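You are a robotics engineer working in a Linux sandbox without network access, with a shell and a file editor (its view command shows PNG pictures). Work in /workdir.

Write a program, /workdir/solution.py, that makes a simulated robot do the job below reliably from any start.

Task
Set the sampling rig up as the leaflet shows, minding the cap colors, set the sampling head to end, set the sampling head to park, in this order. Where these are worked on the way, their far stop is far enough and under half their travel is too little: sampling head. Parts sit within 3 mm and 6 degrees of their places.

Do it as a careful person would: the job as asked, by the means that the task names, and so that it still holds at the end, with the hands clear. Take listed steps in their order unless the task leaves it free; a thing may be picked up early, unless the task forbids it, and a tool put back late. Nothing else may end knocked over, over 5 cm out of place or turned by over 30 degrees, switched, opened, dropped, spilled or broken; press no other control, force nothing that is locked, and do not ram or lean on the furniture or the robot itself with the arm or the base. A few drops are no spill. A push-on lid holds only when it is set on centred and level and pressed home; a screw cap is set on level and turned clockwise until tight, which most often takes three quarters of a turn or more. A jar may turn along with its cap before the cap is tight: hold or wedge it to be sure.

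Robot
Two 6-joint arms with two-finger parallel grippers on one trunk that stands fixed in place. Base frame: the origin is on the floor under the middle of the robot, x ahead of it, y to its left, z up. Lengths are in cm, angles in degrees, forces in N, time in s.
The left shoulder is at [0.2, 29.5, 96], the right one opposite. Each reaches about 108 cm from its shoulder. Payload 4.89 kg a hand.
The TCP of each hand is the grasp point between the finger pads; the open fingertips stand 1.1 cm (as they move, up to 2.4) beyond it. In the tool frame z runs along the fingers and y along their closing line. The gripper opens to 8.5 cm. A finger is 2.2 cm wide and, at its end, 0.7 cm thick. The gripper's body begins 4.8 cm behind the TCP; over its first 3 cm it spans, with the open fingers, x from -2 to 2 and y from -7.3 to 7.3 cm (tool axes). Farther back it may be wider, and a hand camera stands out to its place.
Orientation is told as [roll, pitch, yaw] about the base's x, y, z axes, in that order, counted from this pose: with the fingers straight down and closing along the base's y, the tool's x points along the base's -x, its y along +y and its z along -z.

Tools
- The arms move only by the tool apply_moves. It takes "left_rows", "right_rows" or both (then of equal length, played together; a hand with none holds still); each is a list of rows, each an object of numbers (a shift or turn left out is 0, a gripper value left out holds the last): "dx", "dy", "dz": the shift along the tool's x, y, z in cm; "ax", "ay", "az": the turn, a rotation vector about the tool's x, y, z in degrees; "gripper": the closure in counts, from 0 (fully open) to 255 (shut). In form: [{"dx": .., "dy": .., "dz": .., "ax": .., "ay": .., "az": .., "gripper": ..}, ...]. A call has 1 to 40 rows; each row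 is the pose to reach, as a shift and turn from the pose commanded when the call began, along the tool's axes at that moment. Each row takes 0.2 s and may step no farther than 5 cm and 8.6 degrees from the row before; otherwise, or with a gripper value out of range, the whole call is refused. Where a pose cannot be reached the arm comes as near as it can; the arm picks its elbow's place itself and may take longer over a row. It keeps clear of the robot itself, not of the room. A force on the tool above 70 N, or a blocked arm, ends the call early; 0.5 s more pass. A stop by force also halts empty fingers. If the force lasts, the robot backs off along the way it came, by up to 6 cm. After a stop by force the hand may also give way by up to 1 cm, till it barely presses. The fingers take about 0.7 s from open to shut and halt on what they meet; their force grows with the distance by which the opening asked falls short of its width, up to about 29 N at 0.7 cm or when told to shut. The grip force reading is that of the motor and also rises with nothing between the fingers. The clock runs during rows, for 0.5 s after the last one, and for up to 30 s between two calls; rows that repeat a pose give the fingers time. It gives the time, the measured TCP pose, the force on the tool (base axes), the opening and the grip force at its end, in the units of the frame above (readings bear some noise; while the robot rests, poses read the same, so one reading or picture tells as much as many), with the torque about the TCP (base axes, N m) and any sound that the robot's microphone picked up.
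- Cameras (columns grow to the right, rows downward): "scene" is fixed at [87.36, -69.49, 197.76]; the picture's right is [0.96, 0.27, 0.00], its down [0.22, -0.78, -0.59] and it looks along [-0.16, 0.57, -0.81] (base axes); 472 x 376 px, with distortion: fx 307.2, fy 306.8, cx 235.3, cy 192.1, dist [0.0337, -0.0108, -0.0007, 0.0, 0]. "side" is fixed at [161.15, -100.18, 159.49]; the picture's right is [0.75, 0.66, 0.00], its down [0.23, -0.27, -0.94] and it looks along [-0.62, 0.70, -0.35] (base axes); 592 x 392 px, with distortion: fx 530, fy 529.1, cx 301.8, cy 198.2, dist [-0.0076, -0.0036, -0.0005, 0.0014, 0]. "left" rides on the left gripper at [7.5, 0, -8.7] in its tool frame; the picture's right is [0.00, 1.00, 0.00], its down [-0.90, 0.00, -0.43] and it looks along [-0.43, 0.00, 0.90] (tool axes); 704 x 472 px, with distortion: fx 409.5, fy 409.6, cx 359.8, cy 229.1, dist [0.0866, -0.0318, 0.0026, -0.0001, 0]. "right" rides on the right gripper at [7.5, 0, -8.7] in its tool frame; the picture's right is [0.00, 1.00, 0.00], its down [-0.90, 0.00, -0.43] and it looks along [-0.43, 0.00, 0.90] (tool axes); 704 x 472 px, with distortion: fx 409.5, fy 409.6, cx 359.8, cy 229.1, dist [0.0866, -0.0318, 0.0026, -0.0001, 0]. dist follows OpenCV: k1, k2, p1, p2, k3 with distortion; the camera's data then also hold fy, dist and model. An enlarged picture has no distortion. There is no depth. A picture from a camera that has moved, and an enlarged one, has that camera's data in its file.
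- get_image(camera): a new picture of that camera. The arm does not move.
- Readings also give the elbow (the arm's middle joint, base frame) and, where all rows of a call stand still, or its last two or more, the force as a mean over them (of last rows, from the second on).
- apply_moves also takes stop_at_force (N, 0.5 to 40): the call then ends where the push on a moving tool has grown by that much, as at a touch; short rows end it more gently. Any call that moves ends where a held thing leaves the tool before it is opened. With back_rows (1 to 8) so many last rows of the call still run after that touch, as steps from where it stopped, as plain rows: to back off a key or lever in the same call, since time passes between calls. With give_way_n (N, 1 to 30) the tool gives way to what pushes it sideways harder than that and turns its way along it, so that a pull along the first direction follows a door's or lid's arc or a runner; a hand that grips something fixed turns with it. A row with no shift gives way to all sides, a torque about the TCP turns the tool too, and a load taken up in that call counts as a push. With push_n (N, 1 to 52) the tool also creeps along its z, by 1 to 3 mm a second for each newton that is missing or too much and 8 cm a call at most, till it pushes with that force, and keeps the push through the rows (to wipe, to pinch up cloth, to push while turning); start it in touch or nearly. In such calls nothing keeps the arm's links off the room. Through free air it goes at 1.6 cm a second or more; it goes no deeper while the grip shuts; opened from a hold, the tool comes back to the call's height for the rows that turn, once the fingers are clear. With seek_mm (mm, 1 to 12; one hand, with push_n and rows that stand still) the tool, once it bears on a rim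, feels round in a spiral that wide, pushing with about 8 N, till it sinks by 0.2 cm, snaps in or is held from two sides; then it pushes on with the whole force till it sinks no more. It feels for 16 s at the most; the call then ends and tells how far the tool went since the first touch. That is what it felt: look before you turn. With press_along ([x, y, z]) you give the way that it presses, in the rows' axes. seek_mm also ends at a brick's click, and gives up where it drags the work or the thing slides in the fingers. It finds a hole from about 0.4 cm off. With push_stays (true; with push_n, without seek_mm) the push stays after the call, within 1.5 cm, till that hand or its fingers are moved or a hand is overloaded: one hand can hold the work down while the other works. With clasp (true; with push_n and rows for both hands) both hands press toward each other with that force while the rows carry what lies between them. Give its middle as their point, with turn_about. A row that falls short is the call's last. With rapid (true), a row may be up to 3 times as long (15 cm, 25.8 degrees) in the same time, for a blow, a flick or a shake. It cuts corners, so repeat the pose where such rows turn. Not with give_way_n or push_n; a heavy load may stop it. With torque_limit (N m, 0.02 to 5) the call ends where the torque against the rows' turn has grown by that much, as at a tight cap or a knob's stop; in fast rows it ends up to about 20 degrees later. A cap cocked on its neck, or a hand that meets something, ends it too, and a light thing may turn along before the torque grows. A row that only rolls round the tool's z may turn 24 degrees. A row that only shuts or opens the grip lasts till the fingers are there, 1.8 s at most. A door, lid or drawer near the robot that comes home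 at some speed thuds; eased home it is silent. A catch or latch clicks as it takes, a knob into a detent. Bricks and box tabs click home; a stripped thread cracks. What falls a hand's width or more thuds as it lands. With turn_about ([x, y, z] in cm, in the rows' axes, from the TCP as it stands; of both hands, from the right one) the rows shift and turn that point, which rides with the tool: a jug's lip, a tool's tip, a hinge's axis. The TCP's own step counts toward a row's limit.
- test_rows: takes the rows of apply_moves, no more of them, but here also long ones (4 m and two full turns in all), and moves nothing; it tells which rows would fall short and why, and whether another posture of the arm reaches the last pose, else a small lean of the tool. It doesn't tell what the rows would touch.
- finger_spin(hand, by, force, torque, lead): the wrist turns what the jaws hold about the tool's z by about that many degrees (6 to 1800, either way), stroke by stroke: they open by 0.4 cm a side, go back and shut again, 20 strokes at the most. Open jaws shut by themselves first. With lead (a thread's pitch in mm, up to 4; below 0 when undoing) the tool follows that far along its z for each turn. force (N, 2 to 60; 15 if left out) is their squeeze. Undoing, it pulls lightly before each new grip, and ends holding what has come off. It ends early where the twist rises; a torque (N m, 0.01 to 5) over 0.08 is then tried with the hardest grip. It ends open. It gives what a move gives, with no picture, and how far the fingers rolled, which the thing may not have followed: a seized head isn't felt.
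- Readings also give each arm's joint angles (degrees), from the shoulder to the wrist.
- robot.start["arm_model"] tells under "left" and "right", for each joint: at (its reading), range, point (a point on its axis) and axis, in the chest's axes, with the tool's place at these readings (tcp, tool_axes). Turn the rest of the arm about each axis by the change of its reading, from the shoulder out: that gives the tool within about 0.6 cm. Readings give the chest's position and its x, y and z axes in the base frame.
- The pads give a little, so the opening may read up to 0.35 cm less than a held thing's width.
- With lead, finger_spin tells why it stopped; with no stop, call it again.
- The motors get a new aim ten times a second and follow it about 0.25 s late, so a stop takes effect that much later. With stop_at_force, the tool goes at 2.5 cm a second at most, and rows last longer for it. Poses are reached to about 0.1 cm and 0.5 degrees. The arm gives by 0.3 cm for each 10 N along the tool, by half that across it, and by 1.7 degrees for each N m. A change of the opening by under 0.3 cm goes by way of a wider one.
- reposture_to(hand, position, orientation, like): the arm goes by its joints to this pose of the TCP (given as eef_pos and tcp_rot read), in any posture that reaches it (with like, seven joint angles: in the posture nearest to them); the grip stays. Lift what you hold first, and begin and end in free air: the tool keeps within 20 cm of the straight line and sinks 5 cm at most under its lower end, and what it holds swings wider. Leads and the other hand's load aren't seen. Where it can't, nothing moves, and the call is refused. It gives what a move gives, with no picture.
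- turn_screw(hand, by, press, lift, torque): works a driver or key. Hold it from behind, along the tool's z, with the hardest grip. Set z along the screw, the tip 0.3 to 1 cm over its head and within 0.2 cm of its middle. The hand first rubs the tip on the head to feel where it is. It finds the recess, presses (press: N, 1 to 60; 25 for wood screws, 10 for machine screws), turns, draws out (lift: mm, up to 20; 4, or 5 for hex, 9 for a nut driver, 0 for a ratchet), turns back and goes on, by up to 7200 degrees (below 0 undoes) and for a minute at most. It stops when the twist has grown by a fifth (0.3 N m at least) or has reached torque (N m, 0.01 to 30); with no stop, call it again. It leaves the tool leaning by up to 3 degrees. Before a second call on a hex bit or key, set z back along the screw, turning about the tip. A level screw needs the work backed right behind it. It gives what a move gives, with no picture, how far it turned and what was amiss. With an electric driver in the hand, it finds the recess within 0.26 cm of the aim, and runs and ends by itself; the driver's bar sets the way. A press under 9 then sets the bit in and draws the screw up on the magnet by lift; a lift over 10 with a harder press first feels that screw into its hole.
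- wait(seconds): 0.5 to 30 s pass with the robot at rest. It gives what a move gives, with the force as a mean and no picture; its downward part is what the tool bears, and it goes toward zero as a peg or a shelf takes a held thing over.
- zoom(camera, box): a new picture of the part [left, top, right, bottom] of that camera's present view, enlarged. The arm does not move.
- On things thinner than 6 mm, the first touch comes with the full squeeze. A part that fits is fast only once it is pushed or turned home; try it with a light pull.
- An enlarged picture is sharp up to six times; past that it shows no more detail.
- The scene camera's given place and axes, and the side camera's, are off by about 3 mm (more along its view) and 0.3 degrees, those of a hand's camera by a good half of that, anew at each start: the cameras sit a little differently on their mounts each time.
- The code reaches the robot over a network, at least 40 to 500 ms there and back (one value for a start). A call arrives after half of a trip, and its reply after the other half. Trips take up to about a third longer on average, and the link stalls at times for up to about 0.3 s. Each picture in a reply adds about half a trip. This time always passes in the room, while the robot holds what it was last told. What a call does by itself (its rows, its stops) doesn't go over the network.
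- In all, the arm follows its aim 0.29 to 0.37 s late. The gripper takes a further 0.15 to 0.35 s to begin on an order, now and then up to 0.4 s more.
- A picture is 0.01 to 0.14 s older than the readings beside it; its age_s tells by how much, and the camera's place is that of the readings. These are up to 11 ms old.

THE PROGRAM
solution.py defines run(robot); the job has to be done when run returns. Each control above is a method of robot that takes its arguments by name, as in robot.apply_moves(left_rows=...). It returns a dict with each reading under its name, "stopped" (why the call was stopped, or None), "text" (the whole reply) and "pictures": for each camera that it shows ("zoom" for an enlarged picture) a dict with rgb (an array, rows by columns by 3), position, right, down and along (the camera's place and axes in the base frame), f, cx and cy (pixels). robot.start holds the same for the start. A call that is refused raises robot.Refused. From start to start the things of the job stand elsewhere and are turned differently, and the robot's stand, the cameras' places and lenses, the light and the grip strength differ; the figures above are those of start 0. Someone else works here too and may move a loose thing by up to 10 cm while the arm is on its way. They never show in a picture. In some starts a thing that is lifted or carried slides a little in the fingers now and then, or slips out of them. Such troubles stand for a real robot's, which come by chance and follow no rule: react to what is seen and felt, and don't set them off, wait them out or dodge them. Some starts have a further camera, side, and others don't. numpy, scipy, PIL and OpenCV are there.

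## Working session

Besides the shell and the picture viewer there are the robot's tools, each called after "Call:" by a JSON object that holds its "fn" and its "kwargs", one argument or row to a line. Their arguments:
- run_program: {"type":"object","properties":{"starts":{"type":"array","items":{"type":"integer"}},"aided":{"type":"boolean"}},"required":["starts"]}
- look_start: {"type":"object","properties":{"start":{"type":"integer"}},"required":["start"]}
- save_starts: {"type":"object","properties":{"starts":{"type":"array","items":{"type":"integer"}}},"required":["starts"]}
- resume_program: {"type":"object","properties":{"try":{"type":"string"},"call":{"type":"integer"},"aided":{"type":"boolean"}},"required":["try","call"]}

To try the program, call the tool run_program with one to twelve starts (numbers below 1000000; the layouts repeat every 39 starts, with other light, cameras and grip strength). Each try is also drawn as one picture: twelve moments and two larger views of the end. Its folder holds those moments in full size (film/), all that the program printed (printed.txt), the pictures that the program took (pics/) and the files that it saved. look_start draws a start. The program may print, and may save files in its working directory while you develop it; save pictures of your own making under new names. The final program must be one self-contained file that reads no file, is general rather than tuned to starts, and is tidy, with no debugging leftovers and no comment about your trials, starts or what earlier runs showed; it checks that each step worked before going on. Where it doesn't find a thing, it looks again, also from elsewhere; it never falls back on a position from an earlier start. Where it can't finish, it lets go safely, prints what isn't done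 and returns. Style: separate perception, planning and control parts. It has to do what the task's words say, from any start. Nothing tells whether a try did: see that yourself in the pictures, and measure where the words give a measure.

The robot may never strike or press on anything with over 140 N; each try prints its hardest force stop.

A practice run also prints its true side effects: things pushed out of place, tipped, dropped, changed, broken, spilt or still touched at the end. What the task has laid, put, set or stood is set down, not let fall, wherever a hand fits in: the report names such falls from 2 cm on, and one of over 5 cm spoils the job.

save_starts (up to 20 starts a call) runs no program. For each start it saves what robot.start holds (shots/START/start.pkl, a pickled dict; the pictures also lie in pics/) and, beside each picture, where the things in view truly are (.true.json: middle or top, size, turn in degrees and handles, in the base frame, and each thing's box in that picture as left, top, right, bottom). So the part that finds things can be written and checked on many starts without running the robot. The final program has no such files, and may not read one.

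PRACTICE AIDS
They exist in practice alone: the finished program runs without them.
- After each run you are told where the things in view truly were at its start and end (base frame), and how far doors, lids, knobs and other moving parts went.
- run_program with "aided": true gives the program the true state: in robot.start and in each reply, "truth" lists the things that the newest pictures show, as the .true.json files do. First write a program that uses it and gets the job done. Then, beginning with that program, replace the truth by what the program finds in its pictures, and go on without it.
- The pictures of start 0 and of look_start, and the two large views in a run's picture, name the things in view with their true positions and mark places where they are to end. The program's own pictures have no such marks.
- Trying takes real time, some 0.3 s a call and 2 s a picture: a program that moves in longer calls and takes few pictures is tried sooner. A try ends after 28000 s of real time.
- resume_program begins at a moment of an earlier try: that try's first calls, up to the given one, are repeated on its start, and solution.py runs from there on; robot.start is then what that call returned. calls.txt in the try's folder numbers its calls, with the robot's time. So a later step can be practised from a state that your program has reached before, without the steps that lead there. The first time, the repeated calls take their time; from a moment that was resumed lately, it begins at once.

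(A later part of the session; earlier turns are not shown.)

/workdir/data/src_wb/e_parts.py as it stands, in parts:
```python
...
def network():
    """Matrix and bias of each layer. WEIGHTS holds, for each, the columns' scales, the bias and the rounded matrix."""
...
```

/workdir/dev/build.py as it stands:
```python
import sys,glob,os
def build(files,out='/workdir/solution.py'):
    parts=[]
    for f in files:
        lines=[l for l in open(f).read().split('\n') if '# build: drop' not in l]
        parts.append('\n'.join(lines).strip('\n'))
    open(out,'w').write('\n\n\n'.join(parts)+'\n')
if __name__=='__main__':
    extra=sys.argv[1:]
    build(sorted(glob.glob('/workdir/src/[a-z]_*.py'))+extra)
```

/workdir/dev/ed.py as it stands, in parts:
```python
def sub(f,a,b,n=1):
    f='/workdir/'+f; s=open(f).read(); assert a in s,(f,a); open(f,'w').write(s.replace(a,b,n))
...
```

```bash
cd /workdir; cat src/e_parts.py | cut -c1-220; cat dev/pack.py dev/evalnet.py; cat data/train9.log
```

```text
from d_rig import *  # build: drop
from z_weights import WEIGHTS  # build: drop

# =====================================================================================
# Perception: the loose parts
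# =====================================================================================

LAYERS = [("down", 3, 16), ("conv", 16, 16), ("down", 16, 32), ("conv", 32, 32), ("down", 32, 32), ("conv", 32, 32),
          ("down", 32, 32), ("conv", 32, 32), ("conv", 32, 32), ("up", 32, 32), ("conv", 32, 32), ("up", 32, 32),
          ("conv", 32, 32), ("up", 32, 16), ("conv", 16, 32), ("out", 32, len(CLASSES))]
OPENINGS = ("mouth", "well")
LARGEST_SCALE = 27.0
PAD_MIDDLE = np.array([0.0, 0.0, 1.5])


@cache
def network():
    """Matrix and bias of each layer. WEIGHTS holds, for each, the columns' scales, the bias and the rounded matrix."""
    data, at, layers = lzma.decompress(base64.b85decode("".join(WEIGHTS.split()))), 0, []
    for kind, inputs, outputs in LAYERS:
        rows, columns = inputs * {"down": 4, "conv": 9}.get(kind, 1), outputs * (4 if kind == "up" else 1)
        scale, bias = np.frombuffer(data, np.float16, 2 * columns, at).astype(np.float32).reshape(2, columns)
        layers.append((np.frombuffer(data, np.int8, rows * columns, at + 4 * columns).reshape(rows, columns) * scale, bias))
        at += (4 + rows) * columns
    return layers


def classify(rgb, white):
    """The probability of each class at every second pixel, by a small U-shaped convolutional network."""
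    height, width = rgb.shape[:2]
    x = np.pad((np.sqrt(rgb / np.float32(white)) - 0.7) * 4, ((0, -height % 16), (0, -width % 16), (0, 0)), mode="edge")
    skips = []
    for (kind, inputs, outputs), (matrix, bias) in zip(LAYERS, network()):
        h, w = x.shape[:2]
        if kind == "down":
            skips.append(x)
            x = np.maximum(x.reshape(h // 2, 2, w // 2, -1).swapaxes(1, 2).reshape(h // 2, w // 2, -1) @ matrix + bias, 0)
        elif kind == "conv":
            padded = np.pad(x, ((1, 1), (1, 1), (0, 0)))
            rows = np.concatenate([padded[:, k:k + w] for k in range(3)], axis=-1)
            total = sum(rows[k:k + h] @ part for k, part in enumerate(np.split(matrix, 3)))
            x = np.maximum(total + bias + (x if inputs == outputs else 0), 0)
        elif kind == "up":
            x = (x @ matrix + bias).reshape(h, w, 2, -1).swapaxes(1, 2).reshape(2 * h, 2 * w, -1) + skips.pop()
        else:
            x = x @ matrix + bias
    x = np.exp(x - x.max(axis=-1, keepdims=True))[:height // 2, :width // 2]
    return x / x.sum(axis=-1, keepdims=True)


def label(view, focus):
    """Adds the class maps to a view, working at a size that suits things as far away as the focus."""
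    size = 2 * np.round(view.size / 2 * min(1.0, LARGEST_SCALE / view.scale_at(focus))).astype(int)
    chances = classify(cv2.resize(view.rgb, tuple(size), interpolation=cv2.INTER_AREA), np.percentile(view.rgb, 85) + 10)
    view.labels = np.round(255 * np.moveaxis(chances, -1, 0)).astype(np.uint8)
    return view


def class_map(view, names):
    total = view.labels[[CLASSES.index(name) for name in set(names)]].sum(axis=0, dtype=np.float32) / 255
    return cv2.resize(total, tuple(view.size), interpolation=cv2.INTER_LINEAR)


def in_sight(view, points, solids, slack=0.3):
    """Which points lie in the picture, hidden neither by the hand's fingers nor by the solids."""
    uv = view.project(points)
    seen = view.inside(uv) & ~pick(view.fingers, uv) & ((points - view.eye) @ view.T[:3, 2] > 1)
    rays, lengths = unit(points - view.eye), np.linalg.norm(points - view.eye, axis=-1)
    middle = points.reshape(-1, 3).mean(axis=0)
    spread, toward = np.linalg.norm(points - middle, axis=-1).max(), unit(middle - view.eye)
    for solid in solids:
        if np.linalg.norm(np.cross(solid.T[:3, 3] - view.eye, toward)) < spread + np.linalg.norm(solid.half):
            seen &= solid.entry(view.eye, rays) > lengths - slack
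    return seen


def shows_well(view, point):
    """Whether a place is seen near enough, from high enough and not at the picture's edge."""
    return view.scale_at(point) > 11.5 and angle_between(view.eye - point, UP) < 65 and view.inside(view.project(point), 40)


@dataclass(eq=False)
class Part:
    """A loose part, with the name of the seat that it is in, and the views that showed it where it now is.

    faint: it was once thought gone and then found in the same place, so a passing glance is not enough to doubt it.
    """
    kind: Kind
    T: np.ndarray
    seat: str = None
    views: list = field(default_factory=list)
    faint: bool = False

    @property
    def middle(self):
        return apply(self.T, self.kind.middle)

    def solids(self):
        return [section.carried(self.T, "part") for section in self.kind.sections if section.name not in OPENINGS]


def compare(kind, T, view, occluders, by_area=False):
    """How well a part at T matches a view (0 to 1), and the area (sq cm) and the share of it that are in sight.

    Unless by_area is set, small sections such as a cap count for more than their share of the picture.
    """
    sections, middle = [section.carried(T) for section in kind.sections if section.name != "needle"], apply(T, kind.middle)
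    scale = view.scale_at(middle)
    if scale > view.f / 6 or not view.inside(view.project(middle), -6 * scale):
        return 0.0, 0.0, 0.0
    uv = view.project(np.vstack([section.corners() for section in sections]))
    step = max(1.0, 0.08 * kind.width * scale)
    low, high = np.maximum(uv.min(axis=0), -view.size), np.minimum(uv.max(axis=0), 2 * view.size)
    grid = np.stack(np.meshgrid(*[np.arange(a, b, step) for a, b in zip(low, high)]), axis=-1).reshape(-1, 2)
    rays = view.rays(grid)
    entries = np.stack([section.entry(view.eye, rays) for section in sections])
    hit = np.isfinite(entries.min(axis=0))
    seen = hit.any() and in_sight(view, view.eye + rays[hit] * entries.min(axis=0)[hit, None], occluders, 0.1)
    if not np.any(seen):
        return 0.0, 0.0, 0.0
    classes = np.array([CLASSES.index(section.name) for section in sections])[entries.argmin(axis=0)[hit][seen]]
    chances = pick(np.moveaxis(view.labels, 0, -1), (grid[hit][seen] + 0.5) * view.labels.shape[2] / view.size[0] - 0.5) / 255
    present, counts = np.unique(classes, return_counts=True)
    match = np.average([chances[classes == c, c].mean() for c in present], weights=counts if by_area else np.sqrt(counts))
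    return float(match), seen.sum() * (step / scale) ** 2, seen.mean()


def agreement(kind, T, views, occluders):
    """The match over the views that show enough of the part, and how many do.

    From some sides the block mirrors what is around it, so only its best two views count.
    """
    matches = [match for match, area, _ in (compare(kind, T, view, occluders) for view in views) if area > 0.4 * kind.width**2]
    counted = sorted(matches)[-2:] if kind.name == "block" else matches
    return (float(np.mean(counted)) if matches else 0.0), len(matches)


def openness(kind, T, views, occluders):
    """How strongly the views show a mouth (> 0) or a closed end (< 0) where a cup at T has its mouth."""
    disc, total = apply(T, circle(0.75, kind.height, count=8)), 0.0
    for view in views:
        facing = max(dot(unit(view.eye - disc.mean(axis=0)), T[:3, 2]), 0.0)
        chances = sample(class_map(view, ["mouth"]), view.project(disc))
        total += facing**3 * np.mean((chances - 0.35) * in_sight(view, disc, occluders))
    return total


def end_for_end(kind, T):
    return T @ pose(kind.height * UP, turn([180, 0, 0]))


def right_way_round(kind, T, before, views, occluders):
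    """A cup's pose with its mouth at the end that shows one; if neither does, at the end where it was before."""
    same, turned = sorted((T, end_for_end(kind, T)), key=lambda T: -dot(T[:3, 2], before[:3, 2]))
    return turned if openness(kind, turned, views, occluders) > openness(kind, same, views, occluders) + 0.04 else same


def part_marks(kind, T, view, occluders, reach):
    """The outlines of a part's sections as found in the class maps of one view."""
    marks, openings = [], [section.name for section in kind.sections if section.name in OPENINGS]
    bodies = [section for section in kind.sections if section.name not in OPENINGS]
    pixels = max(2.5, reach * view.scale_at(apply(T, kind.middle)))
    for section in kind.sections:
        if section.name in OPENINGS and dot(unit(view.eye - apply(T, section.T[:3, 3])), T[:3, 2]) < 0.3:
            continue
        points, normals = outline(view, section.corners(), T, 3.0)
        others = [body.carried(T) for body in bodies if body is not section and section.name not in OPENINGS]
        inward = apply(T, points + 0.08 * unit(section.T[:3, 3] - points))
        keep = in_sight(view, apply(T, points), occluders) & in_sight(view, inward, others, 0.15)
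        if keep.sum() > 2:
            image = class_map(view, [section.name] + openings)
            marks.append(mark_edges(view, image, points[keep], normals[keep], T, pixels, 0.3))
    return marks


def fit_part(kind, T, views, occluders, reaches, stiffness=None):
    """Fits a part's pose to its outlines. stiffness(T) gives residuals that hold the pose to what is known of it."""
    centre, spin = pose(kind.middle), 100.0 if kind.sections[0].round else 0.1
    for reach in reaches:
        marks = [m for view in views for m in part_marks(kind, T, view, occluders, reach) if len(m.points)]
        if not marks:
            break

        def moved(x):
            return nudged(T @ centre, x) @ inverse(centre)

        def misfit(x):
            at = moved(x)
            return np.concatenate([m.misfit(at) for m in marks])

        def prior(x):
            return np.concatenate([x * [1, 1, 1, 0.1, 0.1, spin], stiffness(moved(x)) if stiffness else []])

        T = moved(robust_solve(misfit, 6, prior, max(1.0, 6 * reach))[0])
    return T


def standing_on(level):
    """A stiffness that keeps a part upright with its foot at this height."""
    return lambda T: 3000 * np.array([T[0, 2], T[1, 2], 0.2 * (T[2, 3] - level)])


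def lying_on(level, kind):
    """A stiffness that keeps a part on its side, resting at this height."""
    return lambda T: 3000 * np.array([T[2, 2], 0.2 * (apply(T, kind.middle)[2] - level - kind.sections[0].half[0])])


def held_like(expected, tool):
    """A stiffness that lets a held part sink and pivot between the pads, and hardly do anything else."""
    def stiffness(T):
        motion = inverse(tool) @ T @ inverse(expected) @ tool
        shift, up = apply(motion, PAD_MIDDLE) - PAD_MIDDLE, tool[2, :3]
        return np.concatenate([80 * shift - 55 * dot(shift, up) * up, turn_of(motion[:3, :3]) * [20, 2.5, 20]])
    return stiffness


def fit_held(kind, expected, tool, view):
    """The pose of a held part from the picture of the hand that holds it: as expected, unless it has plainly shifted."""
    ends = np.outer([0, kind.height], UP)

    def evidence(T):
        match, area, _ = compare(kind, T, view, [], by_area=True)
        departure = np.linalg.norm(apply(T, ends) - apply(expected, ends), axis=1).mean()
        return (match - 0.36) * area * view.scale_at(apply(T, kind.middle)) ** 2 / (1 + 0.08 * min(departure, 2.0))

    def refined(T):
        return fit_part(kind, T, [view], [], (0.4, 0.25, 0.2), held_like(T, tool))

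    best = refined(expected)
    if compare(kind, best, view, [])[0] < 0.8:
        pads = tool @ pose(PAD_MIDDLE)
        slips = [nudged(pads, [x, 0, z, 0, pivot, 0]) @ inverse(pads) @ expected
                 for x in (-1, -0.5, 0, 0.5, 1) for z in (-0.6, 0, 0.6, 1.2) for pivot in (-45, -30, -18, -8, 0, 8, 18, 30, 45)]
        other = max(map(refined, sorted(slips, key=evidence)[-4:]), key=evidence)
        best = other if evidence(other) > 1.2 * max(evidence(best), 0) else best
    seen_to_move = np.linalg.norm(np.cross(apply(best, ends) - apply(expected, ends), unit(apply(expected, ends) - view.eye)), axis=1)
    plain = compare(kind, best, view, [])[0] > 0.62 and evidence(best) > 1.1 * max(evidence(expected), 0)
    return best if plain and seen_to_move.max() > 0.22 else expected


class Ballot:
    """A grid of points in a box, on which views vote for the classes that they show there."""

    def __init__(self, views, region, shut_out):
        self.views, self.shape = views, np.ceil(region.half / 0.2).astype(int)
        cells = (np.indices(self.shape).reshape(3, -1).T + 0.5) / self.shape
        self.points = apply(region.T, (2 * cells - 1) * region.half)
        allowed = np.all([solid.distance(self.points) > 0 for solid in shut_out], axis=0)
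        self.sights, self.count = [], np.zeros(len(self.points), np.float32)
        for view in views:
            uv = view.project(self.points)
            seen = np.flatnonzero(allowed & view.inside(uv) & ~pick(view.fingers, uv))
            self.sights.append((seen, np.round(uv[seen]).astype(np.int16)))
            self.count[seen] += 1

    def spots(self, name, apart, count):
        """The likeliest places of a class, best first."""
        total = np.zeros_like(self.count)
        for view, (seen, uv) in zip(self.views, self.sights):
            total[seen] += class_map(view, [name])[uv[:, 1], uv[:, 0]]
        score = np.where(total > 1.2, total / (self.count + 0.5), 0).reshape(self.shape) ** 2
        score = ndimage.gaussian_filter(score, apart / 1.6, mode="constant")
        peaks = np.flatnonzero((score == ndimage.maximum_filter(score, 2 * int(apart / 0.8) + 1)) & (score > 0.02))
        return self.points[peaks[np.argsort(-score.ravel()[peaks])[:count]]]


def attitudes(kind):
    """Orientations in which to try a part first."""
    if kind.name == "block":
        leans = turn([[0, 0, 0], [12, 0, 0], [-12, 0, 0], [0, 14, 0], [0, -14, 0]])
        return (turn(np.arange(0, 180, 4.0)[:, None] * UP)[:, None] @ leans).reshape(-1, 3, 3)
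    tilts = range(15, 181, 15) if kind.name != "syringe" else (15, 60, 75, 90)
    return turn([[0, 0, 0]] + [tilt * heading(azimuth) for tilt in tilts
                               for azimuth in np.linspace(0, 360, int(24 * np.sin(np.radians(tilt))) + 1, endpoint=False)])


def resting_poses(kind, T, level):
    """The ways in which a round part can stand or lie on a level, with its middle or its cap over where T has it."""
    standing = [(R, kind.height / 2) for R in turn([[0, 0, 0], [180, 0, 0]])]
    lying = [(R, kind.width / 2) for R in turn(90 * heading(np.arange(0, 360, 22.5)))]
    return [pose([*(apply(T, anchor) - R @ anchor)[:2], level + height - R[2] @ kind.middle], R)
            for R, height in standing + lying for anchor in (kind.middle, kind.sections[0].T[:3, 3])]


def best_supported(kind, poses, views, occluders):
    """Fits the likeliest few of these poses, and returns the one that explains most of what the views show."""
    def evidence(T):
        return sum((match - 0.45) * area for match, area, _ in (compare(kind, T, view, occluders) for view in views))

    return max((fit_part(kind, T, views, occluders, (0.4, 0.2)) for T in sorted(poses, key=evidence)[-2:]), key=evidence)


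def fit_anew(kind, before, views, occluders, level):
    """A part's pose from a known one and new views, set level if it seems to stand or lie on the given height."""
    T = fit_part(kind, before, views, occluders, (0.4, 0.2))
    if T[2, 2] < 0.9 and kind.name != "block":
        poses = [shifted(T, step * T[:3, 2]) for step in (0, -0.5, 0.5, -1, 1, -1.5, 1.5)]
        T = best_supported(kind, poses + (resting_poses(kind, T, level) if kind.name != "syringe" else []), views, occluders)
    if kind.is_cup:
        T = right_way_round(kind, T, before, views if abs(T[2, 2]) > 0.7 else [], occluders)
    tilt, height = angle_between(T[:3, 2], UP), apply(T, kind.middle)[2] - level
    if min(tilt, 180 - tilt) < 6 and abs(height - kind.height / 2) < 0.17:
        T = fit_part(kind, T, views, occluders, (0.25, 0.2), standing_on(level + kind.height * (tilt > 90)))
    elif abs(tilt - 90) < 3 and abs(height - kind.width / 2) < 0.2 and kind.name not in ("block", "syringe"):
        T = fit_part(kind, T, views, occluders, (0.25, 0.2), lying_on(level, kind))
    return T if kind.name == "block" else frame_along(T[:3, 3], T[:3, 2], before[:3, 0])


def guess_poses(kind, spot, views, floor):
    """The best few poses that put the part's first section (the block: one of its wells) at the spot."""
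    R = attitudes(kind)
    anchors = [section.T[:3, 3] for section in (kind.sections[1:] if kind.name == "block" else kind.sections[:1])]
    T = np.concatenate([pose(spot - R @ anchor, R) for anchor in anchors])
    bodies = [section for section in kind.sections if section.name not in OPENINGS]
    probes = np.vstack([(b.corners()[::4 if b.round else 1] - b.T[:3, 3]) * 0.75 + b.T[:3, 3] for b in bodies])
    holes = np.array([s.T[:3, 3] for s in kind.sections if s.name in OPENINGS]).reshape(-1, 3)
    score = -0.3 * len(views) * np.maximum(floor - 0.3 - apply(T, probes)[..., 2].min(axis=1), 0)
    for view in views:
        score += pick(class_map(view, [s.name for s in kind.sections]), view.project(apply(T, probes))).mean(axis=1)
        if len(holes):
            facing = dot(unit(view.eye - spot), T[:, :3, 2]) > 0.2
            score += 0.5 * facing * (pick(class_map(view, OPENINGS), view.project(apply(T, holes))).mean(axis=1) - 0.3)
    return T[np.argsort(-score)[:3]]


def find_part(kind, ballot, occluders, floor, known, likely):
    """The best match for a part of this kind other than the known ones, the likely poses first; None if none is good."""
    sign, size = ("well", 1.2) if kind.name == "block" else (kind.sections[0].name, min(kind.width, 2.4))
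    best, best_match = None, 0.55
    places = [(apply(T, kind.sections[0].T[:3, 3]), [T]) for T in likely] + [(spot, []) for spot in ballot.spots(sign, size, 5)]
    for spot, poses in places:
        if any(solid.distance(spot) < 0.3 for part in known if part.kind is kind for solid in part.solids()):
            continue
        near = sorted((view for view in ballot.views if view.inside(view.project(spot))), key=lambda v: -v.scale_at(spot))[:6]
        if poses and agreement(kind, poses[0], near, occluders)[0] < 0.25:
            continue
        for T in poses or guess_poses(kind, spot, near, floor):
            T = fit_part(kind, T, near, occluders, (0.3, 0.2) if poses else (0.8, 0.4, 0.25))
            match, count = agreement(kind, T, near, occluders)
            middle = apply(T, kind.middle)
            clear = middle[2] > floor and all(np.linalg.norm(part.middle - middle) > 1.0 for part in known)
            if match > best_match and count >= 2 and clear:
                best, best_match = Part(kind, T, views=near), match
            if best_match > 0.8:
                return best
    return best
import sys,pickle,numpy as np,lzma,base64
P=pickle.load(open(sys.argv[1],'rb')); levels=int(sys.argv[2]) if len(sys.argv)>2 else 31; data=b''
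for i,(w,b) in enumerate(zip(P[::2],P[1::2])):
    w=w.reshape(-1,w.shape[-1]); n=127 if w.size<1000 else levels
    sc=(np.abs(w).max(0)/n+1e-6).astype('f2'); data+=sc.tobytes()+b.astype('f2').tobytes()+np.clip(np.round(w/sc.astype('f4')),-127,127).astype('i1').tobytes()
t=base64.b85encode(lzma.compress(data,preset=9)).decode()
open('/workdir/src/z_weights.py','w').write('# '+'='*85+'\n# The weights of the network in classify\n# '+'='*85+'\n\nWEIGHTS = """\n'+'\n'.join(t[i:i+120] for i in range(0,len(t),120))+'\n"""\n')
print(len(t),'chars')
from lg import *
import train as TR
fs=[f for k,f in enumerate(sorted(glob.glob('/workdir/data/set/*.png'))) if k%25==0]
nets=[pickle.load(open(a,'rb')) for a in sys.argv[1:]]; NC=19
bad=[]; C=np.zeros((3,len(nets),NC,NC))
for f in fs:
    im=cv2.imread(f,cv2.IMREAD_UNCHANGED); sc=float(f[:-4].split('_')[-1]); s=min(1,22/sc); ref=TR.ref_of(im[...,:3])
    size=(int(im.shape[1]*s)//16*16,int(im.shape[0]*s)//16*16); rgb=cv2.resize(im[...,:3],size,interpolation=cv2.INTER_AREA); L=cv2.resize(im[...,3],(size[0]//2,size[1]//2),interpolation=cv2.INTER_NEAREST_EXACT)
    for j,P in enumerate(nets):
        z,_=TR.forward(P,TR.norm(rgb.astype('f4'),ref)[None].astype('f4')); z=z.argmax(0).reshape(size[1]//2+2,-1)[1:-1,1:-1]; ok=L<NC
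        fp=(z==5)&(L!=5)&ok; bad+=[(fp.sum(),rgb,z,f)]*(j==len(nets)-1); bad=sorted(bad,key=lambda b:-b[0])[:8]
        np.add.at(C[2 if '_h' in f else int(os.path.basename(f)[:3]>='030'),j],(L[ok],z[ok]),1)
print(' '*12+' '.join(f'{c[:6]:>6}' for c in CLASSES[1:]))
for g,name in enumerate(('old','new','held')):
    for j in range(len(nets)):
        c=C[g,j]; d=np.diag(c); print(f'{name:5}{sys.argv[1+j][5:-4]:7}'+' '.join(f'{v:6.3f}' for v in (d/(c.sum(0)+c.sum(1)-d+1e-9))[1:]))

for j in range(len(nets)):
    c=C[:2,j].sum(0); d=np.diag(c); print('recall      '+' '.join(f'{v:6.3f}' for v in (d/(c.sum(1)+1e-9))[1:])); print('precision   '+' '.join(f'{v:6.3f}' for v in (d/(c.sum(0)+1e-9))[1:]))
print([(b[0],os.path.basename(b[3])) for b in bad], C[:,-1,5].sum())
sheet([cv2.resize(x,(440,296),interpolation=cv2.INTER_NEAREST) for b in bad for x in (b[1],PAL[b[2]])],4)
144755 weights
```

```bash
cd /workdir; sleep 570; tail -n 5 data/train9.log
```

```text
2500 422 0.2925
3000 484 0.2819
3500 540 0.2727
4000 600 0.262
4500 655 0.24
```

```bash
cd /workdir; cat src/h_arm.py src/f_routes.py | cut -c1-200
```

```text
from g_moves import *  # build: drop

# =====================================================================================
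# Control: the arms
# =====================================================================================

TIGHT = 1.0
ASTRAY = 0.6


class Trouble(Exception):
    """A step that did not work out."""


class NoWay(Trouble):
    """A motion that could not be planned, or that the arm cannot follow. Nothing has been touched."""


class Arm:
    """Moves one hand along given poses. aim: the pose last commanded, as far as the readings tell it."""

    def __init__(self, robot, side):
        self.robot, self.side = robot, side
        self.kinematics = Kinematics(robot.start, side)
        self.mount_error = np.zeros(6)
        self.lens = View(robot.start["pictures"][side], side)
        self.cast = colour_cast(self.lens)
        self.note(robot.start)
        self.aim, self.readings, self.came_by = self.T, 1, self.T[None]

    def note(self, reply):
        side = self.side
        tilt = Rotation.from_euler("xyz", reply[f"{side}_tcp_rot"], degrees=True).as_matrix()
        self.T = pose(reply[f"{side}_eef_pos"], tilt @ TOOL_DOWN)
        self.gap = reply[f"{side}_finger_gap"]
        self.force = np.array(reply.get(f"{side}_mean force", reply[f"{side}_wrist_force"]), float)
        self.stopped = reply["stopped"]

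    def command(self, poses, gap=None, **options):
        """One call of apply_moves through the poses. Returns how far (cm) from the last one the hand ended."""
        local = inverse(self.aim) @ np.asarray(poses)
        rows = [dict(zip(("dx", "dy", "dz", "ax", "ay", "az"), map(float, [*T[:3, 3], *turn_of(T[:3, :3])])))
                for T in local]
        if gap is not None:
            rows[0]["gripper"] = int(np.clip(round(255 * (1 - gap / FULL_GAP)), 0, 255))
        try:
            self.note(self.robot.apply_moves(**{f"{self.side}_rows": rows}, **options))
        except self.robot.Refused as refusal:
            raise Trouble(f"a move was refused ({refusal})") from refusal
        error = inverse(poses[-1]) @ self.T
        step = np.concatenate([error[:3, 3], turn_of(error[:3, :3])])
        miss = max(np.linalg.norm(step[:3]), 0.3 * np.linalg.norm(step[3:]))
        if self.stopped or "push_n" in options:
            self.aim, self.readings = self.T, 0
        elif self.readings and miss < ASTRAY and np.linalg.norm(self.force) > 5:
            self.aim = poses[-1]
        else:
            self.readings = self.readings + 1 if miss < ASTRAY else 1
            trust = max(1 / self.readings, 0.6 if np.linalg.norm(step[:3]) > 0.2 else 0.1)
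            self.aim = nudged(poses[-1], trust * step)
        return miss

    def follow(self, path, pace=1.0, gap=None, corrections=2):
        """Runs along a path at a pace (one, or one for each of its steps), easing in and out, and lets the arm settle."""
        path = np.concatenate([self.aim[None], path[1:]])
        turns = Rotation.from_matrix(path[:, :3, :3])
        effort = np.maximum(np.linalg.norm(np.diff(path[:, :3, 3], axis=0), axis=1) / 4.0,
                            np.degrees((turns[1:] * turns[:-1].inv()).magnitude()) / 7.5)
        run = np.concatenate([[0], np.cumsum(effort / pace + 1e-9)])
        ramp = np.array([0.25, 0.6])
        strides = np.concatenate([ramp, np.ones(max(int(np.ceil(run[-1] - 2 * ramp.sum())), 0)), ramp[::-1]])
        at = np.minimum(np.cumsum(strides) / strides.sum() * run[-1], run[-1])
        poses = pose(np.column_stack([np.interp(at, run, path[:, k, 3]) for k in range(3)]),
                     Slerp(run, turns)(at).as_matrix())
        poses = np.concatenate([poses, poses[-1:]])
        while len(poses):
            swung = np.linalg.norm(turn_of(self.aim[:3, :3].T @ poses[:, :3, :3]), axis=1) > 160
            count = min(40, int(np.argmax(swung)) if swung.any() else len(poses))
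            miss = self.command(poses[:count], gap)
            if self.stopped:
                raise Trouble(f"the {self.side} arm was held up on its way ({self.stopped})")
            if miss > (2.0 if corrections else ASTRAY):
                raise NoWay(f"the {self.side} arm fell short")
            if miss > ASTRAY:
                return self.follow(np.concatenate([self.aim[None], poses[count - 1:]]), np.min(pace), None, corrections - 1)
            poses, gap = poses[count:], None

    def move(self, T, pace):
        self.follow(line(self.aim, T), pace)

    def draw_back(self, path):
        """Goes a few steps back along a path on which the hand has been held up."""
        back = retraced(path, self.T)
        self.follow(np.concatenate([self.aim[None], back[1:4] if len(back) > 1 else back]), 0.2)

    def feel(self, goals, force, speed):
        """Goes straight from pose to pose (speed in cm/s) till something is touched. Tells whether something was."""
        legs = [line(a, b, 0.2 * speed, speed)[1:] for a, b in zip([self.aim, *goals], goals)]
        poses = np.concatenate(legs + [goals[-1:]])
        for first in range(0, len(poses), 40):
            if self.command(poses[first:first + 40], stop_at_force=force) > ASTRAY or self.stopped:
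                return True
        return False

    def press_down(self, rows, **options):
        """Presses straight down with a set force for so many rows."""
        self.command([self.aim] * rows, press_along=[float(v) for v in -self.aim[2, :3]], **options)

    def set_gap(self, gap, rise=0.0):
        self.command([shifted(self.aim, rise * UP)] * 2, gap)

    def picture(self, target=None, width=None):
        """A picture from this hand; with a target, enlarged so that it spans that width (cm) there."""
        if target is None:
            picture = self.robot.get_image(camera=self.side)["pictures"][self.side]
        else:
            self.lens.T = self.T @ CAMERA_MOUNT
            half = self.lens.size / 2 * np.clip(width * self.lens.scale_at(target) / self.lens.size[0], 1 / 6, 0.95)
            middle = np.clip(self.lens.project(target), half, self.lens.size - half)
            edges = [int(round(v)) for v in (*(middle - half), *(middle + half))]
            picture = self.robot.zoom(camera=self.side, box=edges)["pictures"]["zoom"]
        view = View(picture, self.side, self.gap, self.cast)
        view.T = nudged(view.reported, self.mount_error)
        return view


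class Workcell:
    """Both arms, of which one works while the other waits aside. load: the part in hand and its pose in tool axes."""

    def __init__(self, robot):
        self.arms = {side: Arm(robot, side) for side in OTHER}
        self.usable = list(self.arms)
        self.world = self.arm = self.load = None

    @property
    def planner(self):
        return Planner({side: self.arms[side].kinematics for side in self.usable}, self.world)

    def carried(self):
        """The part in hand, with its pose brought up to date; None if the hand is empty."""
        if self.load is None:
            return None
        part, held = self.load
        part.T = self.arm.T @ held
        return part

    def space(self, arm, gap=None):
        if self.world is None:
            return Space(arm.kinematics, ROBOT_SOLIDS)
        if self.load is None or arm is not self.arm:
            return Space(arm.kinematics, self.world.solids(), (arm.gap, gap) if gap else (arm.gap,))
        part, held = self.load
        return Space(arm.kinematics, self.world.solids(part), (arm.gap,), carry_balls(held, load_balls(part.kind)))

    def go(self, T, gap=None):
        """Takes the working hand to a pose, setting its opening on the way."""
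        space = self.space(self.arm, gap)
        path = space.route(self.arm.aim, T, BENCH_HEIGHT + PLATE_HEIGHT, self.arm.came_by)
        if path is None:
            raise NoWay(f"the {self.arm.side} arm found no free way")
        self.arm.came_by = path
        self.travel(path, space.hand_room(path, 6.0), gap)

    def travel(self, path, room, gap):
        """Runs along a path, the slower the less room there is; where it is tight, by touch."""
        room = np.minimum(room[1:], room[:-1])
        pace = np.clip(ndimage.minimum_filter1d(room, 5) / 5, 0.3, 1.0 if self.load is None else 0.75)
        for tight, steps in itertools.groupby(range(len(room)), lambda k: room[k] < TIGHT):
            steps = np.array(list(steps))
            try:
                if not tight:
                    self.arm.follow(path[steps[0]:steps[-1] + 2], pace[steps], gap)
                    gap = None
                elif self.arm.feel(path[steps + 1], 10.0, 2.5):
                    raise Trouble(f"the {self.arm.side} arm touched something on its way")
            except Trouble:
                self.arm.draw_back(path[:steps[-1] + 2])
                raise
        if gap is not None:
            self.arm.set_gap(gap)

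    def park(self):
        if self.arm is not None:
            outward = 55 if self.arm.side == "left" else -55
            self.go(pose(self.arm.kinematics.base * [1, 1, 0] + 38 * heading(outward) + 134 * UP, turn(outward * UP) @ TOOL_DOWN))
            self.arm = None

    def use(self, side):
        if self.arm is not self.arms[side]:
            self.park()
            self.arm = self.arms[side]
        return self.arm

    def make_ready(self):
        """Draws each hand out from under its shoulder and parks it."""
        for side in self.arms:
            arm = self.use(side)
            out = (arm.T[:3, 3] - arm.kinematics.base) * [1, 1, 0]
            if np.linalg.norm(out) < 33:
                arm.move(shifted(arm.aim, 33 * unit(out) - out), 1.0)
        self.park()

    def go_to_any(self, options):
        """Goes to the first of these (side, tool pose) that there is a way to. Tells whether there was one."""
        for side, T in options:
            self.use(side)
            try:
                self.go(T)
                return True
            except NoWay:
                continue
        return False
from c_views import *  # build: drop

# =====================================================================================
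# Planning: free space, routes and viewpoints
# =====================================================================================

BACK_OFF = 6.0


def carry_balls(T, balls):
    return np.column_stack([apply(T, balls[:, :3]), balls[:, 3]])


def clearance(balls, solids, far):
    """For each set of balls (..., n, 4): its least distance from the solids, or far if that is more."""
    least = np.full(balls.shape[:-1], far)
    if least.size:
        low, high = balls[..., :3].reshape(-1, 3).min(axis=0), balls[..., :3].reshape(-1, 3).max(axis=0)
        for solid in solids:
            if solid.distance((low + high) / 2) < np.linalg.norm(high - low) / 2 + balls[..., 3].max() + far:
                least = np.minimum(least, solid.distance(balls[..., :3]) - balls[..., 3])
    return least.min(axis=-1)


class Body:
    """Balls that move as one, sorted into bunches so that those far from a solid can be passed over."""

    def __init__(self, balls):
        bunches = [balls]
        while len(bunches[0]) > 20:
            bunches = [half for b in bunches
                       for half in np.array_split(b[np.argsort(b[:, np.ptp(b[:, :3], axis=0).argmax()])], 2)]
        self.bunches = np.array([np.resize(bunch, bunches[0].shape) for bunch in bunches])
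        self.middles = self.bunches[..., :3].mean(axis=1)
        self.extents = (np.linalg.norm(self.bunches[..., :3] - self.middles[:, None], axis=-1) + self.bunches[..., 3]).max(axis=1)
        self.middle = self.middles.mean(axis=0)
        self.extent = (np.linalg.norm(self.middles - self.middle, axis=1) + self.extents).max()

    def clearance(self, T, solids, far):
        """For each pose: the least distance from the solids, or far if that is more."""
        shape, T = T.shape[:-2], T.reshape(-1, 4, 4)
        least, middle, middles = np.full(len(T), far), apply(T, self.middle), apply(T, self.middles)
        for solid in solids:
            near = np.flatnonzero(solid.distance(middle) - self.extent < least)
            if len(near):
                at, bunch = np.nonzero(solid.distance(middles[near]) - self.extents < least[near, None])
                balls = self.bunches[bunch]
                gaps = solid.distance(apply(T[near[at]], balls[..., :3])) - balls[..., 3]
                np.minimum.at(least, near[at], gaps.min(axis=1))
        return least.reshape(shape)


def line(a, b, step=1.5, turn_step=5.0):
    """Poses along the straight way from a to b, both included."""
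    twist = turn_of(b[:3, :3] @ a[:3, :3].T)
    count = int(np.ceil(max(np.linalg.norm(b[:3, 3] - a[:3, 3]) / step, np.linalg.norm(twist) / turn_step, 1)))
    share = np.linspace(0, 1, count + 1)[:, None]
    return pose(a[:3, 3] * (1 - share) + b[:3, 3] * share, turn(share * twist) @ a[:3, :3])


def backed_off(T, distance=BACK_OFF):
    return shifted(T, -distance * T[..., :3, 2])


def retraced(path, T):
    """A path run backward, from its pose that is nearest to T."""
    away = inverse(T) @ path
    return path[np.argmin(np.linalg.norm(away[:, :3, 3], axis=1) + 0.3 * np.linalg.norm(turn_of(away[:, :3, :3]), axis=1))::-1]


@dataclass
class Space:
    """What one arm has to keep clear of. gaps: the openings it goes with; load: balls that cover what it holds."""
    kinematics: Kinematics
    solids: list
    gaps: tuple = (FULL_GAP,)
    load: np.ndarray = field(default_factory=lambda: np.zeros((0, 4)))

    def __post_init__(self):
        self.solids = self.solids + waiting_arm(-np.sign(self.kinematics.base[1]))

    def arm_room(self, T):
        """Room that the arm's links have at tool poses T (< 0: out of reach or too near something)."""
        _, chain, room = self.kinematics.solve(T)
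        ok = room > 0
        room[ok] = np.minimum(room[ok], clearance(link_balls(chain[ok]), self.solids, 6.0) - 0.7)
        return room

    @cached_property
    def hand(self):
        between = [beads((0, -gap / 2, z), (0, gap / 2, z), PAD_HALF, 1.2) for gap in self.gaps
                   for z in fingertip(gap) - np.array([PAD_HALF, 3.2])]
        return Body(np.vstack([*map(finger_balls, self.gaps), *between, HAND_BODY, self.load]))

    def hand_room(self, T, far):
        return self.hand.clearance(T, self.solids, far)

    def allows(self, path, margin):
        """Whether a path keeps the margin, which may taper to the room there is at its two ends."""
        q = self.kinematics.solve(path)[0]
        arm = self.arm_room(path)
        if np.abs(np.diff(q, axis=0)).max(initial=0) > 30 or arm.min() < min(0.0, arm[0] - 0.2):
            return False
        hand = self.hand_room(path, margin)
        run = np.concatenate([[0], np.cumsum(np.linalg.norm(np.diff(path[:, :3, 3], axis=0), axis=1))])
        taper = np.minimum(hand[0] + 0.2 * np.maximum(run - 5, 0), hand[-1] + 0.2 * np.maximum(run[-1] - run - 5, 0))
        return bool(np.all(hand >= np.minimum(margin, taper - 0.1) - 1e-6))

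    def sidestep(self, T, margin):
        """The way from T to the nearest pose from which the hand can rise past everything."""
        steps = [reach * heading(azimuth) + rise * UP
                 for reach, rise in ((1.5, 1), (3, 1.5), (6, 2), (3, -0.3)) for azimuth in range(0, 360, 45)]
        for step in [0 * UP, *steps]:
            aside = shifted(T, step)
            rise = line(aside, shifted(aside, 16 * UP))
            rise = rise[np.cumprod(self.kinematics.solve(rise)[2] > 0) > 0]
            if len(rise) > 2 and self.allows(np.concatenate([line(T, aside, 0.7), rise[1:]]), margin):
                return line(T, aside, 0.7) if step.any() else T[None]
        return T[None]

    def escapes(self, T, margin, legs=((8, 3), (15, 3), (15, 9))):
        """A few longer ways out from T, to the roomiest places around it. legs: how far they go aside and up."""
        knee = shifted(T, legs[0][1] / 2 * UP)
        ways = [np.concatenate([line(T, knee), line(knee, shifted(T, reach * heading(azimuth) + rise * UP))[1:]])
                for reach, rise in legs for azimuth in range(0, 360, 30)]
        ends = np.array([way[-1] for way in ways])
        order = np.argsort(-self.hand_room(ends, 8.0) - self.arm_room(ends))
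        return itertools.islice((ways[k] for k in order if self.allows(ways[k], margin)), 3)

    def ways_back(self, T, came_by, margin):
        """Ways out from T that draw the hand back along its fingers, or along the path that it came by."""
        back = retraced(came_by, T)
        ways = [line(T, backed_off(T, reach)) for reach in (5, 10)]
        ways += [np.concatenate([line(T, back[0], 0.7), back[1:count]]) for count in (6, 12, 24, 48) if count < 2 * len(back)]
        return (way for way in ways if self.allows(way, margin))

    def swing(self, a, b):
        """Poses from a to b with all joints moving evenly."""
        qa, qb = self.kinematics.solve(np.stack([a, b]))[0]
        path = self.kinematics.forward(np.linspace(qa, qb, int(np.abs(qb - qa)[:3].sum() / 1.5 + np.abs(qb - qa).max() / 4) + 2))
        path[0], path[-1] = a, b
        return path

    def way_out(self, start, height):
        """A path carried on till it is at least this high, straight up or drawing back toward the shoulder."""
        T = start[-1]
        rise = max(height - T[2, 3], 0.0)
        inward = unit((self.kinematics.base - T[:3, 3]) * [1, 1, 0])
        for back in (0, 5, 10, 16):
            top = shifted(T, rise * UP + back * inward)
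            if self.kinematics.solve(top)[2] > 0:
                knee = shifted(T, min(rise, 3.0) * UP)
                return np.concatenate([start, line(T, knee)[1:], line(knee, top)[1:]])
        return None

    def route(self, a, b, floor, came_by):
        """A free path between two tool poses, with as wide a margin as may be; None if there is none."""
        def ends():
            for margin in (2.5, 1.5, 0.6):
                start, end = self.sidestep(a, margin), self.sidestep(b, margin)
                yield start, end, margin
            yield from ((way, end, margin) for way in self.escapes(a, margin))
            yield from ((start, way, margin) for way in self.escapes(b, margin))
            yield from ((way, end, margin) for way in self.escapes(a, margin, ((8, 0.2), (15, 0.2))))
            yield from ((way, end, margin) for way in self.ways_back(a, came_by, margin))

        return next((path for path in (self.link(*choice, floor) for choice in ends()) if path is not None), None)

    def link(self, start, end, margin, floor):
        """A free path that begins along one short one and ends back along another, as low as may be; None if there is none."""
        tried = set()
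        for height in floor + np.array([0, 9, 12, 16, 21, 26, 31, 37, 44]):
            key = (max(height, start[-1, 2, 3]), max(height, end[-1, 2, 3]))
            rise, fall = self.way_out(start, height), self.way_out(end, height)
            if key in tried or rise is None or fall is None:
                continue
            tried.add(key)
            for middle in (line(rise[-1], fall[-1]), self.swing(rise[-1], fall[-1])):
                path = np.concatenate([rise, middle[1:], fall[-2::-1]])
                if self.allows(path, margin):
                    return path
        return self.detour(start, end, margin, floor)

    def detour(self, start, end, margin, floor):
        """A link by way of poses drawn in toward the shoulder."""
        for height, reach in itertools.product((12, 22, 32, 40), (42, 52, 34)):
            rise, fall = self.way_out(start, floor + height), self.way_out(end, floor + height)
            if rise is None or fall is None:
                continue
            legs = [rise]
            for top in (rise[-1], fall[-1]):
                out = unit((top[:3, 3] - self.kinematics.base) * [1, 1, 0])
                drawn_in = pose(self.kinematics.base * [1, 1, 0] + reach * out + (floor + 36) * UP,
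                                frame_along((0, 0, 0), -UP, top[:3, 0])[:3, :3])
                legs.append(self.swing(legs[-1][-1], drawn_in)[1:])
            path = np.concatenate(legs + [self.swing(legs[-1][-1], fall[-1])[1:], fall[-2::-1]])
            if self.allows(path, margin):
                return path
        return None


def tool_poses_facing(target, distances, tilts, azimuths, rolls=(0,), above=0.0):
    """Tool poses whose camera faces the target, tilted from straight down toward each azimuth.

    above: by how many degrees the target is to appear above the middle of the picture.
    """
    distance, tilt, azimuth, roll = np.array(list(itertools.product(distances, tilts, azimuths, rolls)), float).T
    R = (turn(azimuth[:, None] * UP) @ turn(tilt[:, None] * [0, -1, 0]) @ turn([180, 0, 0]) @ turn([0, 0, -90])
         @ turn(roll[:, None] * UP))
    return pose(target - distance[:, None] * R[:, :, 2], R @ turn([-above, 0, 0])) @ inverse(CAMERA_MOUNT)


def hidden(cameras, points, solids):
    """For each pose of a hand's camera, the share of the points that lie behind solids, by the fingers or out of the picture."""
    eyes, local = cameras[:, :3, 3], apply(inverse(cameras), points)
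    across, down = local[..., 0] / local[..., 2], local[..., 1] / local[..., 2]
    covered = (np.abs(across) > 0.8) | (down < -0.52) | (down > 0.05)
    for k, point in enumerate(points):
        rays, lengths = unit(eyes - point), np.linalg.norm(eyes - point, axis=1)
        for solid in solids:
            if solid.distance(point) > 0:
                covered[:, k] |= solid.entry(point, rays) < lengths
    return covered.mean(axis=1)


def viewpoints(space, now, points, occluders, distance, tilt, axis, earlier):
    """Tool poses, with costs, for a picture of the points from about this distance and tilt to an axis, unlike the earlier."""
    target = points.mean(axis=0)
    tools = tool_poses_facing(target, distance * np.array([1, 1.25, 1.6]), range(2, 63, 12), range(0, 360, 20), (-35, 0, 35), 10)
    tools = tools[space.arm_room(tools) > 0.3]
    tools = tools[space.hand_room(tools, 3.0) > 2.5]
    eyes = (tools @ CAMERA_MOUNT)[:, :3, 3]
    joints = space.kinematics.solve(np.concatenate([now[None], tools]))[0]
    cost = (np.abs(angle_between(eyes - target, axis) - tilt) / 15 + 3 * (np.linalg.norm(eyes - target, axis=1) / distance - 1)
            + np.abs(joints[1:] - joints[0]).max(axis=1) / 120 + 8 * hidden(tools @ CAMERA_MOUNT, points, occluders))
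    for view in earlier:
        if view.inside(view.project(target)):
            cost += 3 * np.maximum(1 - angle_between(eyes - target, view.eye - target) / 35, 0)
    order = np.argsort(cost)[:4]
    return list(zip(cost[order], tools[order]))
```

```bash
cd /workdir; while [ ! -f data/net9a.pkl ] ; do sleep 10; done; sleep 400; tail -n 5 data/train9.log
```

```text
144755 weights
1358 mined 119
1408 mined 119
50 125 0.203
500 175 0.2624
```

```bash
cd /workdir; while [ ! -f data/net9.pkl ] && pgrep -f dev/train.py >/dev/null; do sleep 10; done; while pgrep -f "dev/train.py" >/dev/null; do sleep 5; done; tail -n 5 data/train9.log
```

```text
Still running in the background as job /tmp/bash_jobs.1000/1c68aeb06b4b (pid 5119).
```

```bash
cd /workdir; tail -n 5 data/train9.log; ls data/net9*
```

```text
4500 734 0.211
5000 799 0.2071
5500 865 0.2017
6000 934 0.1922
144755 weights
data/net9a.pkl
data/net9b.pkl
data/net9c.pkl
```

```bash
cd /workdir; tail -n 3 data/train9.log; sync; grep -n "def widen" -A18 dev/train.py; grep -n "def forward" -A12 dev/train.py; time python3 dev/evalnet.py data/net8.pkl data/net9.pkl
```

```text
6000 1040 0.1941
6500 1181 0.1851
7000 1261 0.1798
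43:def widen(P):
44-    N=init(np.random.default_rng(1))
45-    for i,(k,a,b) in enumerate(LAYERS):
46-        w,bb,n=P[2*i],P[2*i+1],N[2*i]
47-        if w.shape==n.shape: N[2*i:2*i+2]=w,bb; continue
48-        if k=='down': w=w.reshape(4,-1,w.shape[-1]); n=n.reshape(4,a,b); n*=.5; n[:,:,:w.shape[2]]=0; n[:,:w.shape[1],:w.shape[2]]=w; N[2*i+1][:len(bb)]=bb
49-        elif k=='conv': n*=.5; n[...,:w.shape[3]]=0; n[:,:,:w.shape[2],:w.shape[3]]=w; N[2*i+1][:len(bb)]=bb
50-        else: w=w.reshape(len(w),4,-1); n=n.reshape(a,4,b); n*=.5; n[...,:w.shape[2]]=0; n[:len(w),:,:w.shape[2]]=w; N[2*i+1].reshape(4,b)[:,:w.shape[2]]=bb.reshape(4,-1)
51-    return N
52-def init(rng):
53-    P=[]
54-    for k,a,b in LAYERS:
55-        if k=='down': w=rng.normal(0,(2/(4*a))**.5,(4*a,b))
56-        elif k=='conv': w=rng.normal(0,((.5 if a==b else 2)/(9*a))**.5,(3,3,a,b))
57-        elif k=='up': w=np.tile(rng.normal(0,(.5/a)**.5,(a,b)),(1,4))
58-        else: w=rng.normal(0,.02,(a,b))
59-        bb=np.zeros(w.shape[-1])
60-        if k=='out': bb[0]=3
61-        P+=[w.astype(F),bb.astype(F)]
63:def forward(P,x):
64-    x=pad(x); T=[]; skips=[]
65-    for i,(k,a,b) in enumerate(LAYERS):
66-        w,bb=P[2*i],P[2*i+1]
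67-        if k=='down':
68-            skips.append(x); u=s2d(x[:,1:-1,1:-1]); y=mm(u,w); y+=bb; y=pad(np.maximum(y,0,out=y)); T.append((u,y))
69-        elif k=='conv':
70-            y=x+bb if a==b else np.broadcast_to(bb,x.shape[:3]+(b,)).copy(); conv(x,w,y); np.maximum(y,0,out=y); T.append((x,y))
71-        elif k=='up':
72-            u=np.ascontiguousarray(x[:,1:-1,1:-1]); y=mm(u,w); y+=bb; y=pad(d2s(y)); y+=skips.pop(); T.append((u,y))
73-        else:
74-            u=x; y=(w.T@u.reshape(-1,a).T+bb[:,None]); T.append((u,y))
75-        x=y
            red ca yellow green  blue c white  vial b black  rinse  cream  orange  mouth  block   well    hub plunge barrel needle   plug
old  net8    0.813  0.846  0.826  0.783  0.609  0.746  0.843  0.809  0.749  0.822  0.847  0.828  0.718  0.719  0.444  0.059  0.014  0.361
old  net9    0.817  0.845  0.831  0.799  0.706  0.771  0.854  0.834  0.807  0.836  0.850  0.848  0.760  0.754  0.577  0.113  0.038  0.437
new  net8    0.785  0.830  0.780  0.792  0.468  0.720  0.790  0.762  0.577  0.815  0.816  0.754  0.701  0.732  0.500  0.000  0.000  0.322
new  net9    0.797  0.835  0.789  0.804  0.601  0.740  0.834  0.805  0.783  0.833  0.824  0.793  0.746  0.784  0.606  0.000  0.000  0.434
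held net8    0.783  0.855  0.839  0.732  0.753  0.729  0.806  0.799  0.498  0.836  0.761  0.842  0.770  0.440  0.661  0.000  0.000  0.000
held net9    0.814  0.859  0.837  0.744  0.807  0.764  0.819  0.795  0.677  0.822  0.744  0.842  0.781  0.678  0.686  0.000  0.000  0.000
recall       0.884  0.919  0.907  0.881  0.813  0.837  0.905  0.880  0.815  0.911  0.898  0.898  0.831  0.869  0.659  0.301  0.064  0.409
precision    0.903  0.909  0.889  0.879  0.648  0.862  0.909  0.893  0.820  0.892  0.926  0.895  0.836  0.811  0.602  0.052  0.014  0.715
recall       0.906  0.931  0.915  0.894  0.860  0.859  0.924  0.903  0.899  0.920  0.902  0.918  0.850  0.878  0.720  0.305  0.076  0.516
precision    0.888  0.899  0.888  0.885  0.758  0.870  0.912  0.906  0.878  0.901  0.929  0.904  0.874  0.854  0.758  0.099  0.054  0.738
[(np.int64(267), '031_start5047_n53_8.1.png'), (np.int64(264), '031_start5006_n546_15.8.png'), (np.int64(258), '018_start85_n313_8.3.png'), (np.int64(255), '019_start92_n280_13.4.png'), (np.int64(186), '021_start135_n290_11.0.png'), (np.int64(178), '021_start131_n356_12.6.png'), (np.int64(174), '020_start107_n313_16.3.png'), (np.int64(166), '030_start5051_n389_16.7.png')] 34181.0
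real	1m36.815s
user	1m34.002s
sys	0m1.686s
```

```bash
cd /workdir/dev && python3 - <<'E'
from ed import *
sub('src/e_parts.py','''("down", 32, 32), ("conv", 32, 32),
          ("down", 32, 32), ("conv", 32, 32), ("conv", 32, 32), ("up", 32, 32), ("conv", 32, 32), ("up", 32, 32),''','''("down", 32, 48), ("conv", 48, 48),
          ("down", 48, 48), ("conv", 48, 48), ("conv", 48, 48), ("up", 48, 48), ("conv", 48, 48), ("up", 48, 32),''')
E
cd /workdir; python3 dev/pack.py data/net9.pkl; python3 dev/build.py; ls -la solution.py; python3 -c "import solution; solution.network(); print('ok')"; python3 dev/lg.py 031_start5051 ol 1245-1266 | tail -n 3; (time timeout 400 python3 dev/y2.py 4 12 35 1019) 2>&1 | tail -n 20
```

```text
118895 chars
-rw-r--r-- 1 agent agent 256196 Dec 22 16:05 solution.py
ok
4 ok | 28 rinse vial [ 2.3 14.5] 155 [('free', 8.0, [])] 4
12 ok | 23 white vial [  0.5 -11.9] 39 [('free', 0.0, ['red vial'])] 3
35 ok | 4 green vial [ -8.  -15.1] -97 [('free', 0.0, [])] 2
1019 ok | 13 red vial [-11.2 -11.3] 104 [('free', 0.0, [])] 3

real	0m13.212s
user	0m10.934s
sys	0m1.571s
```

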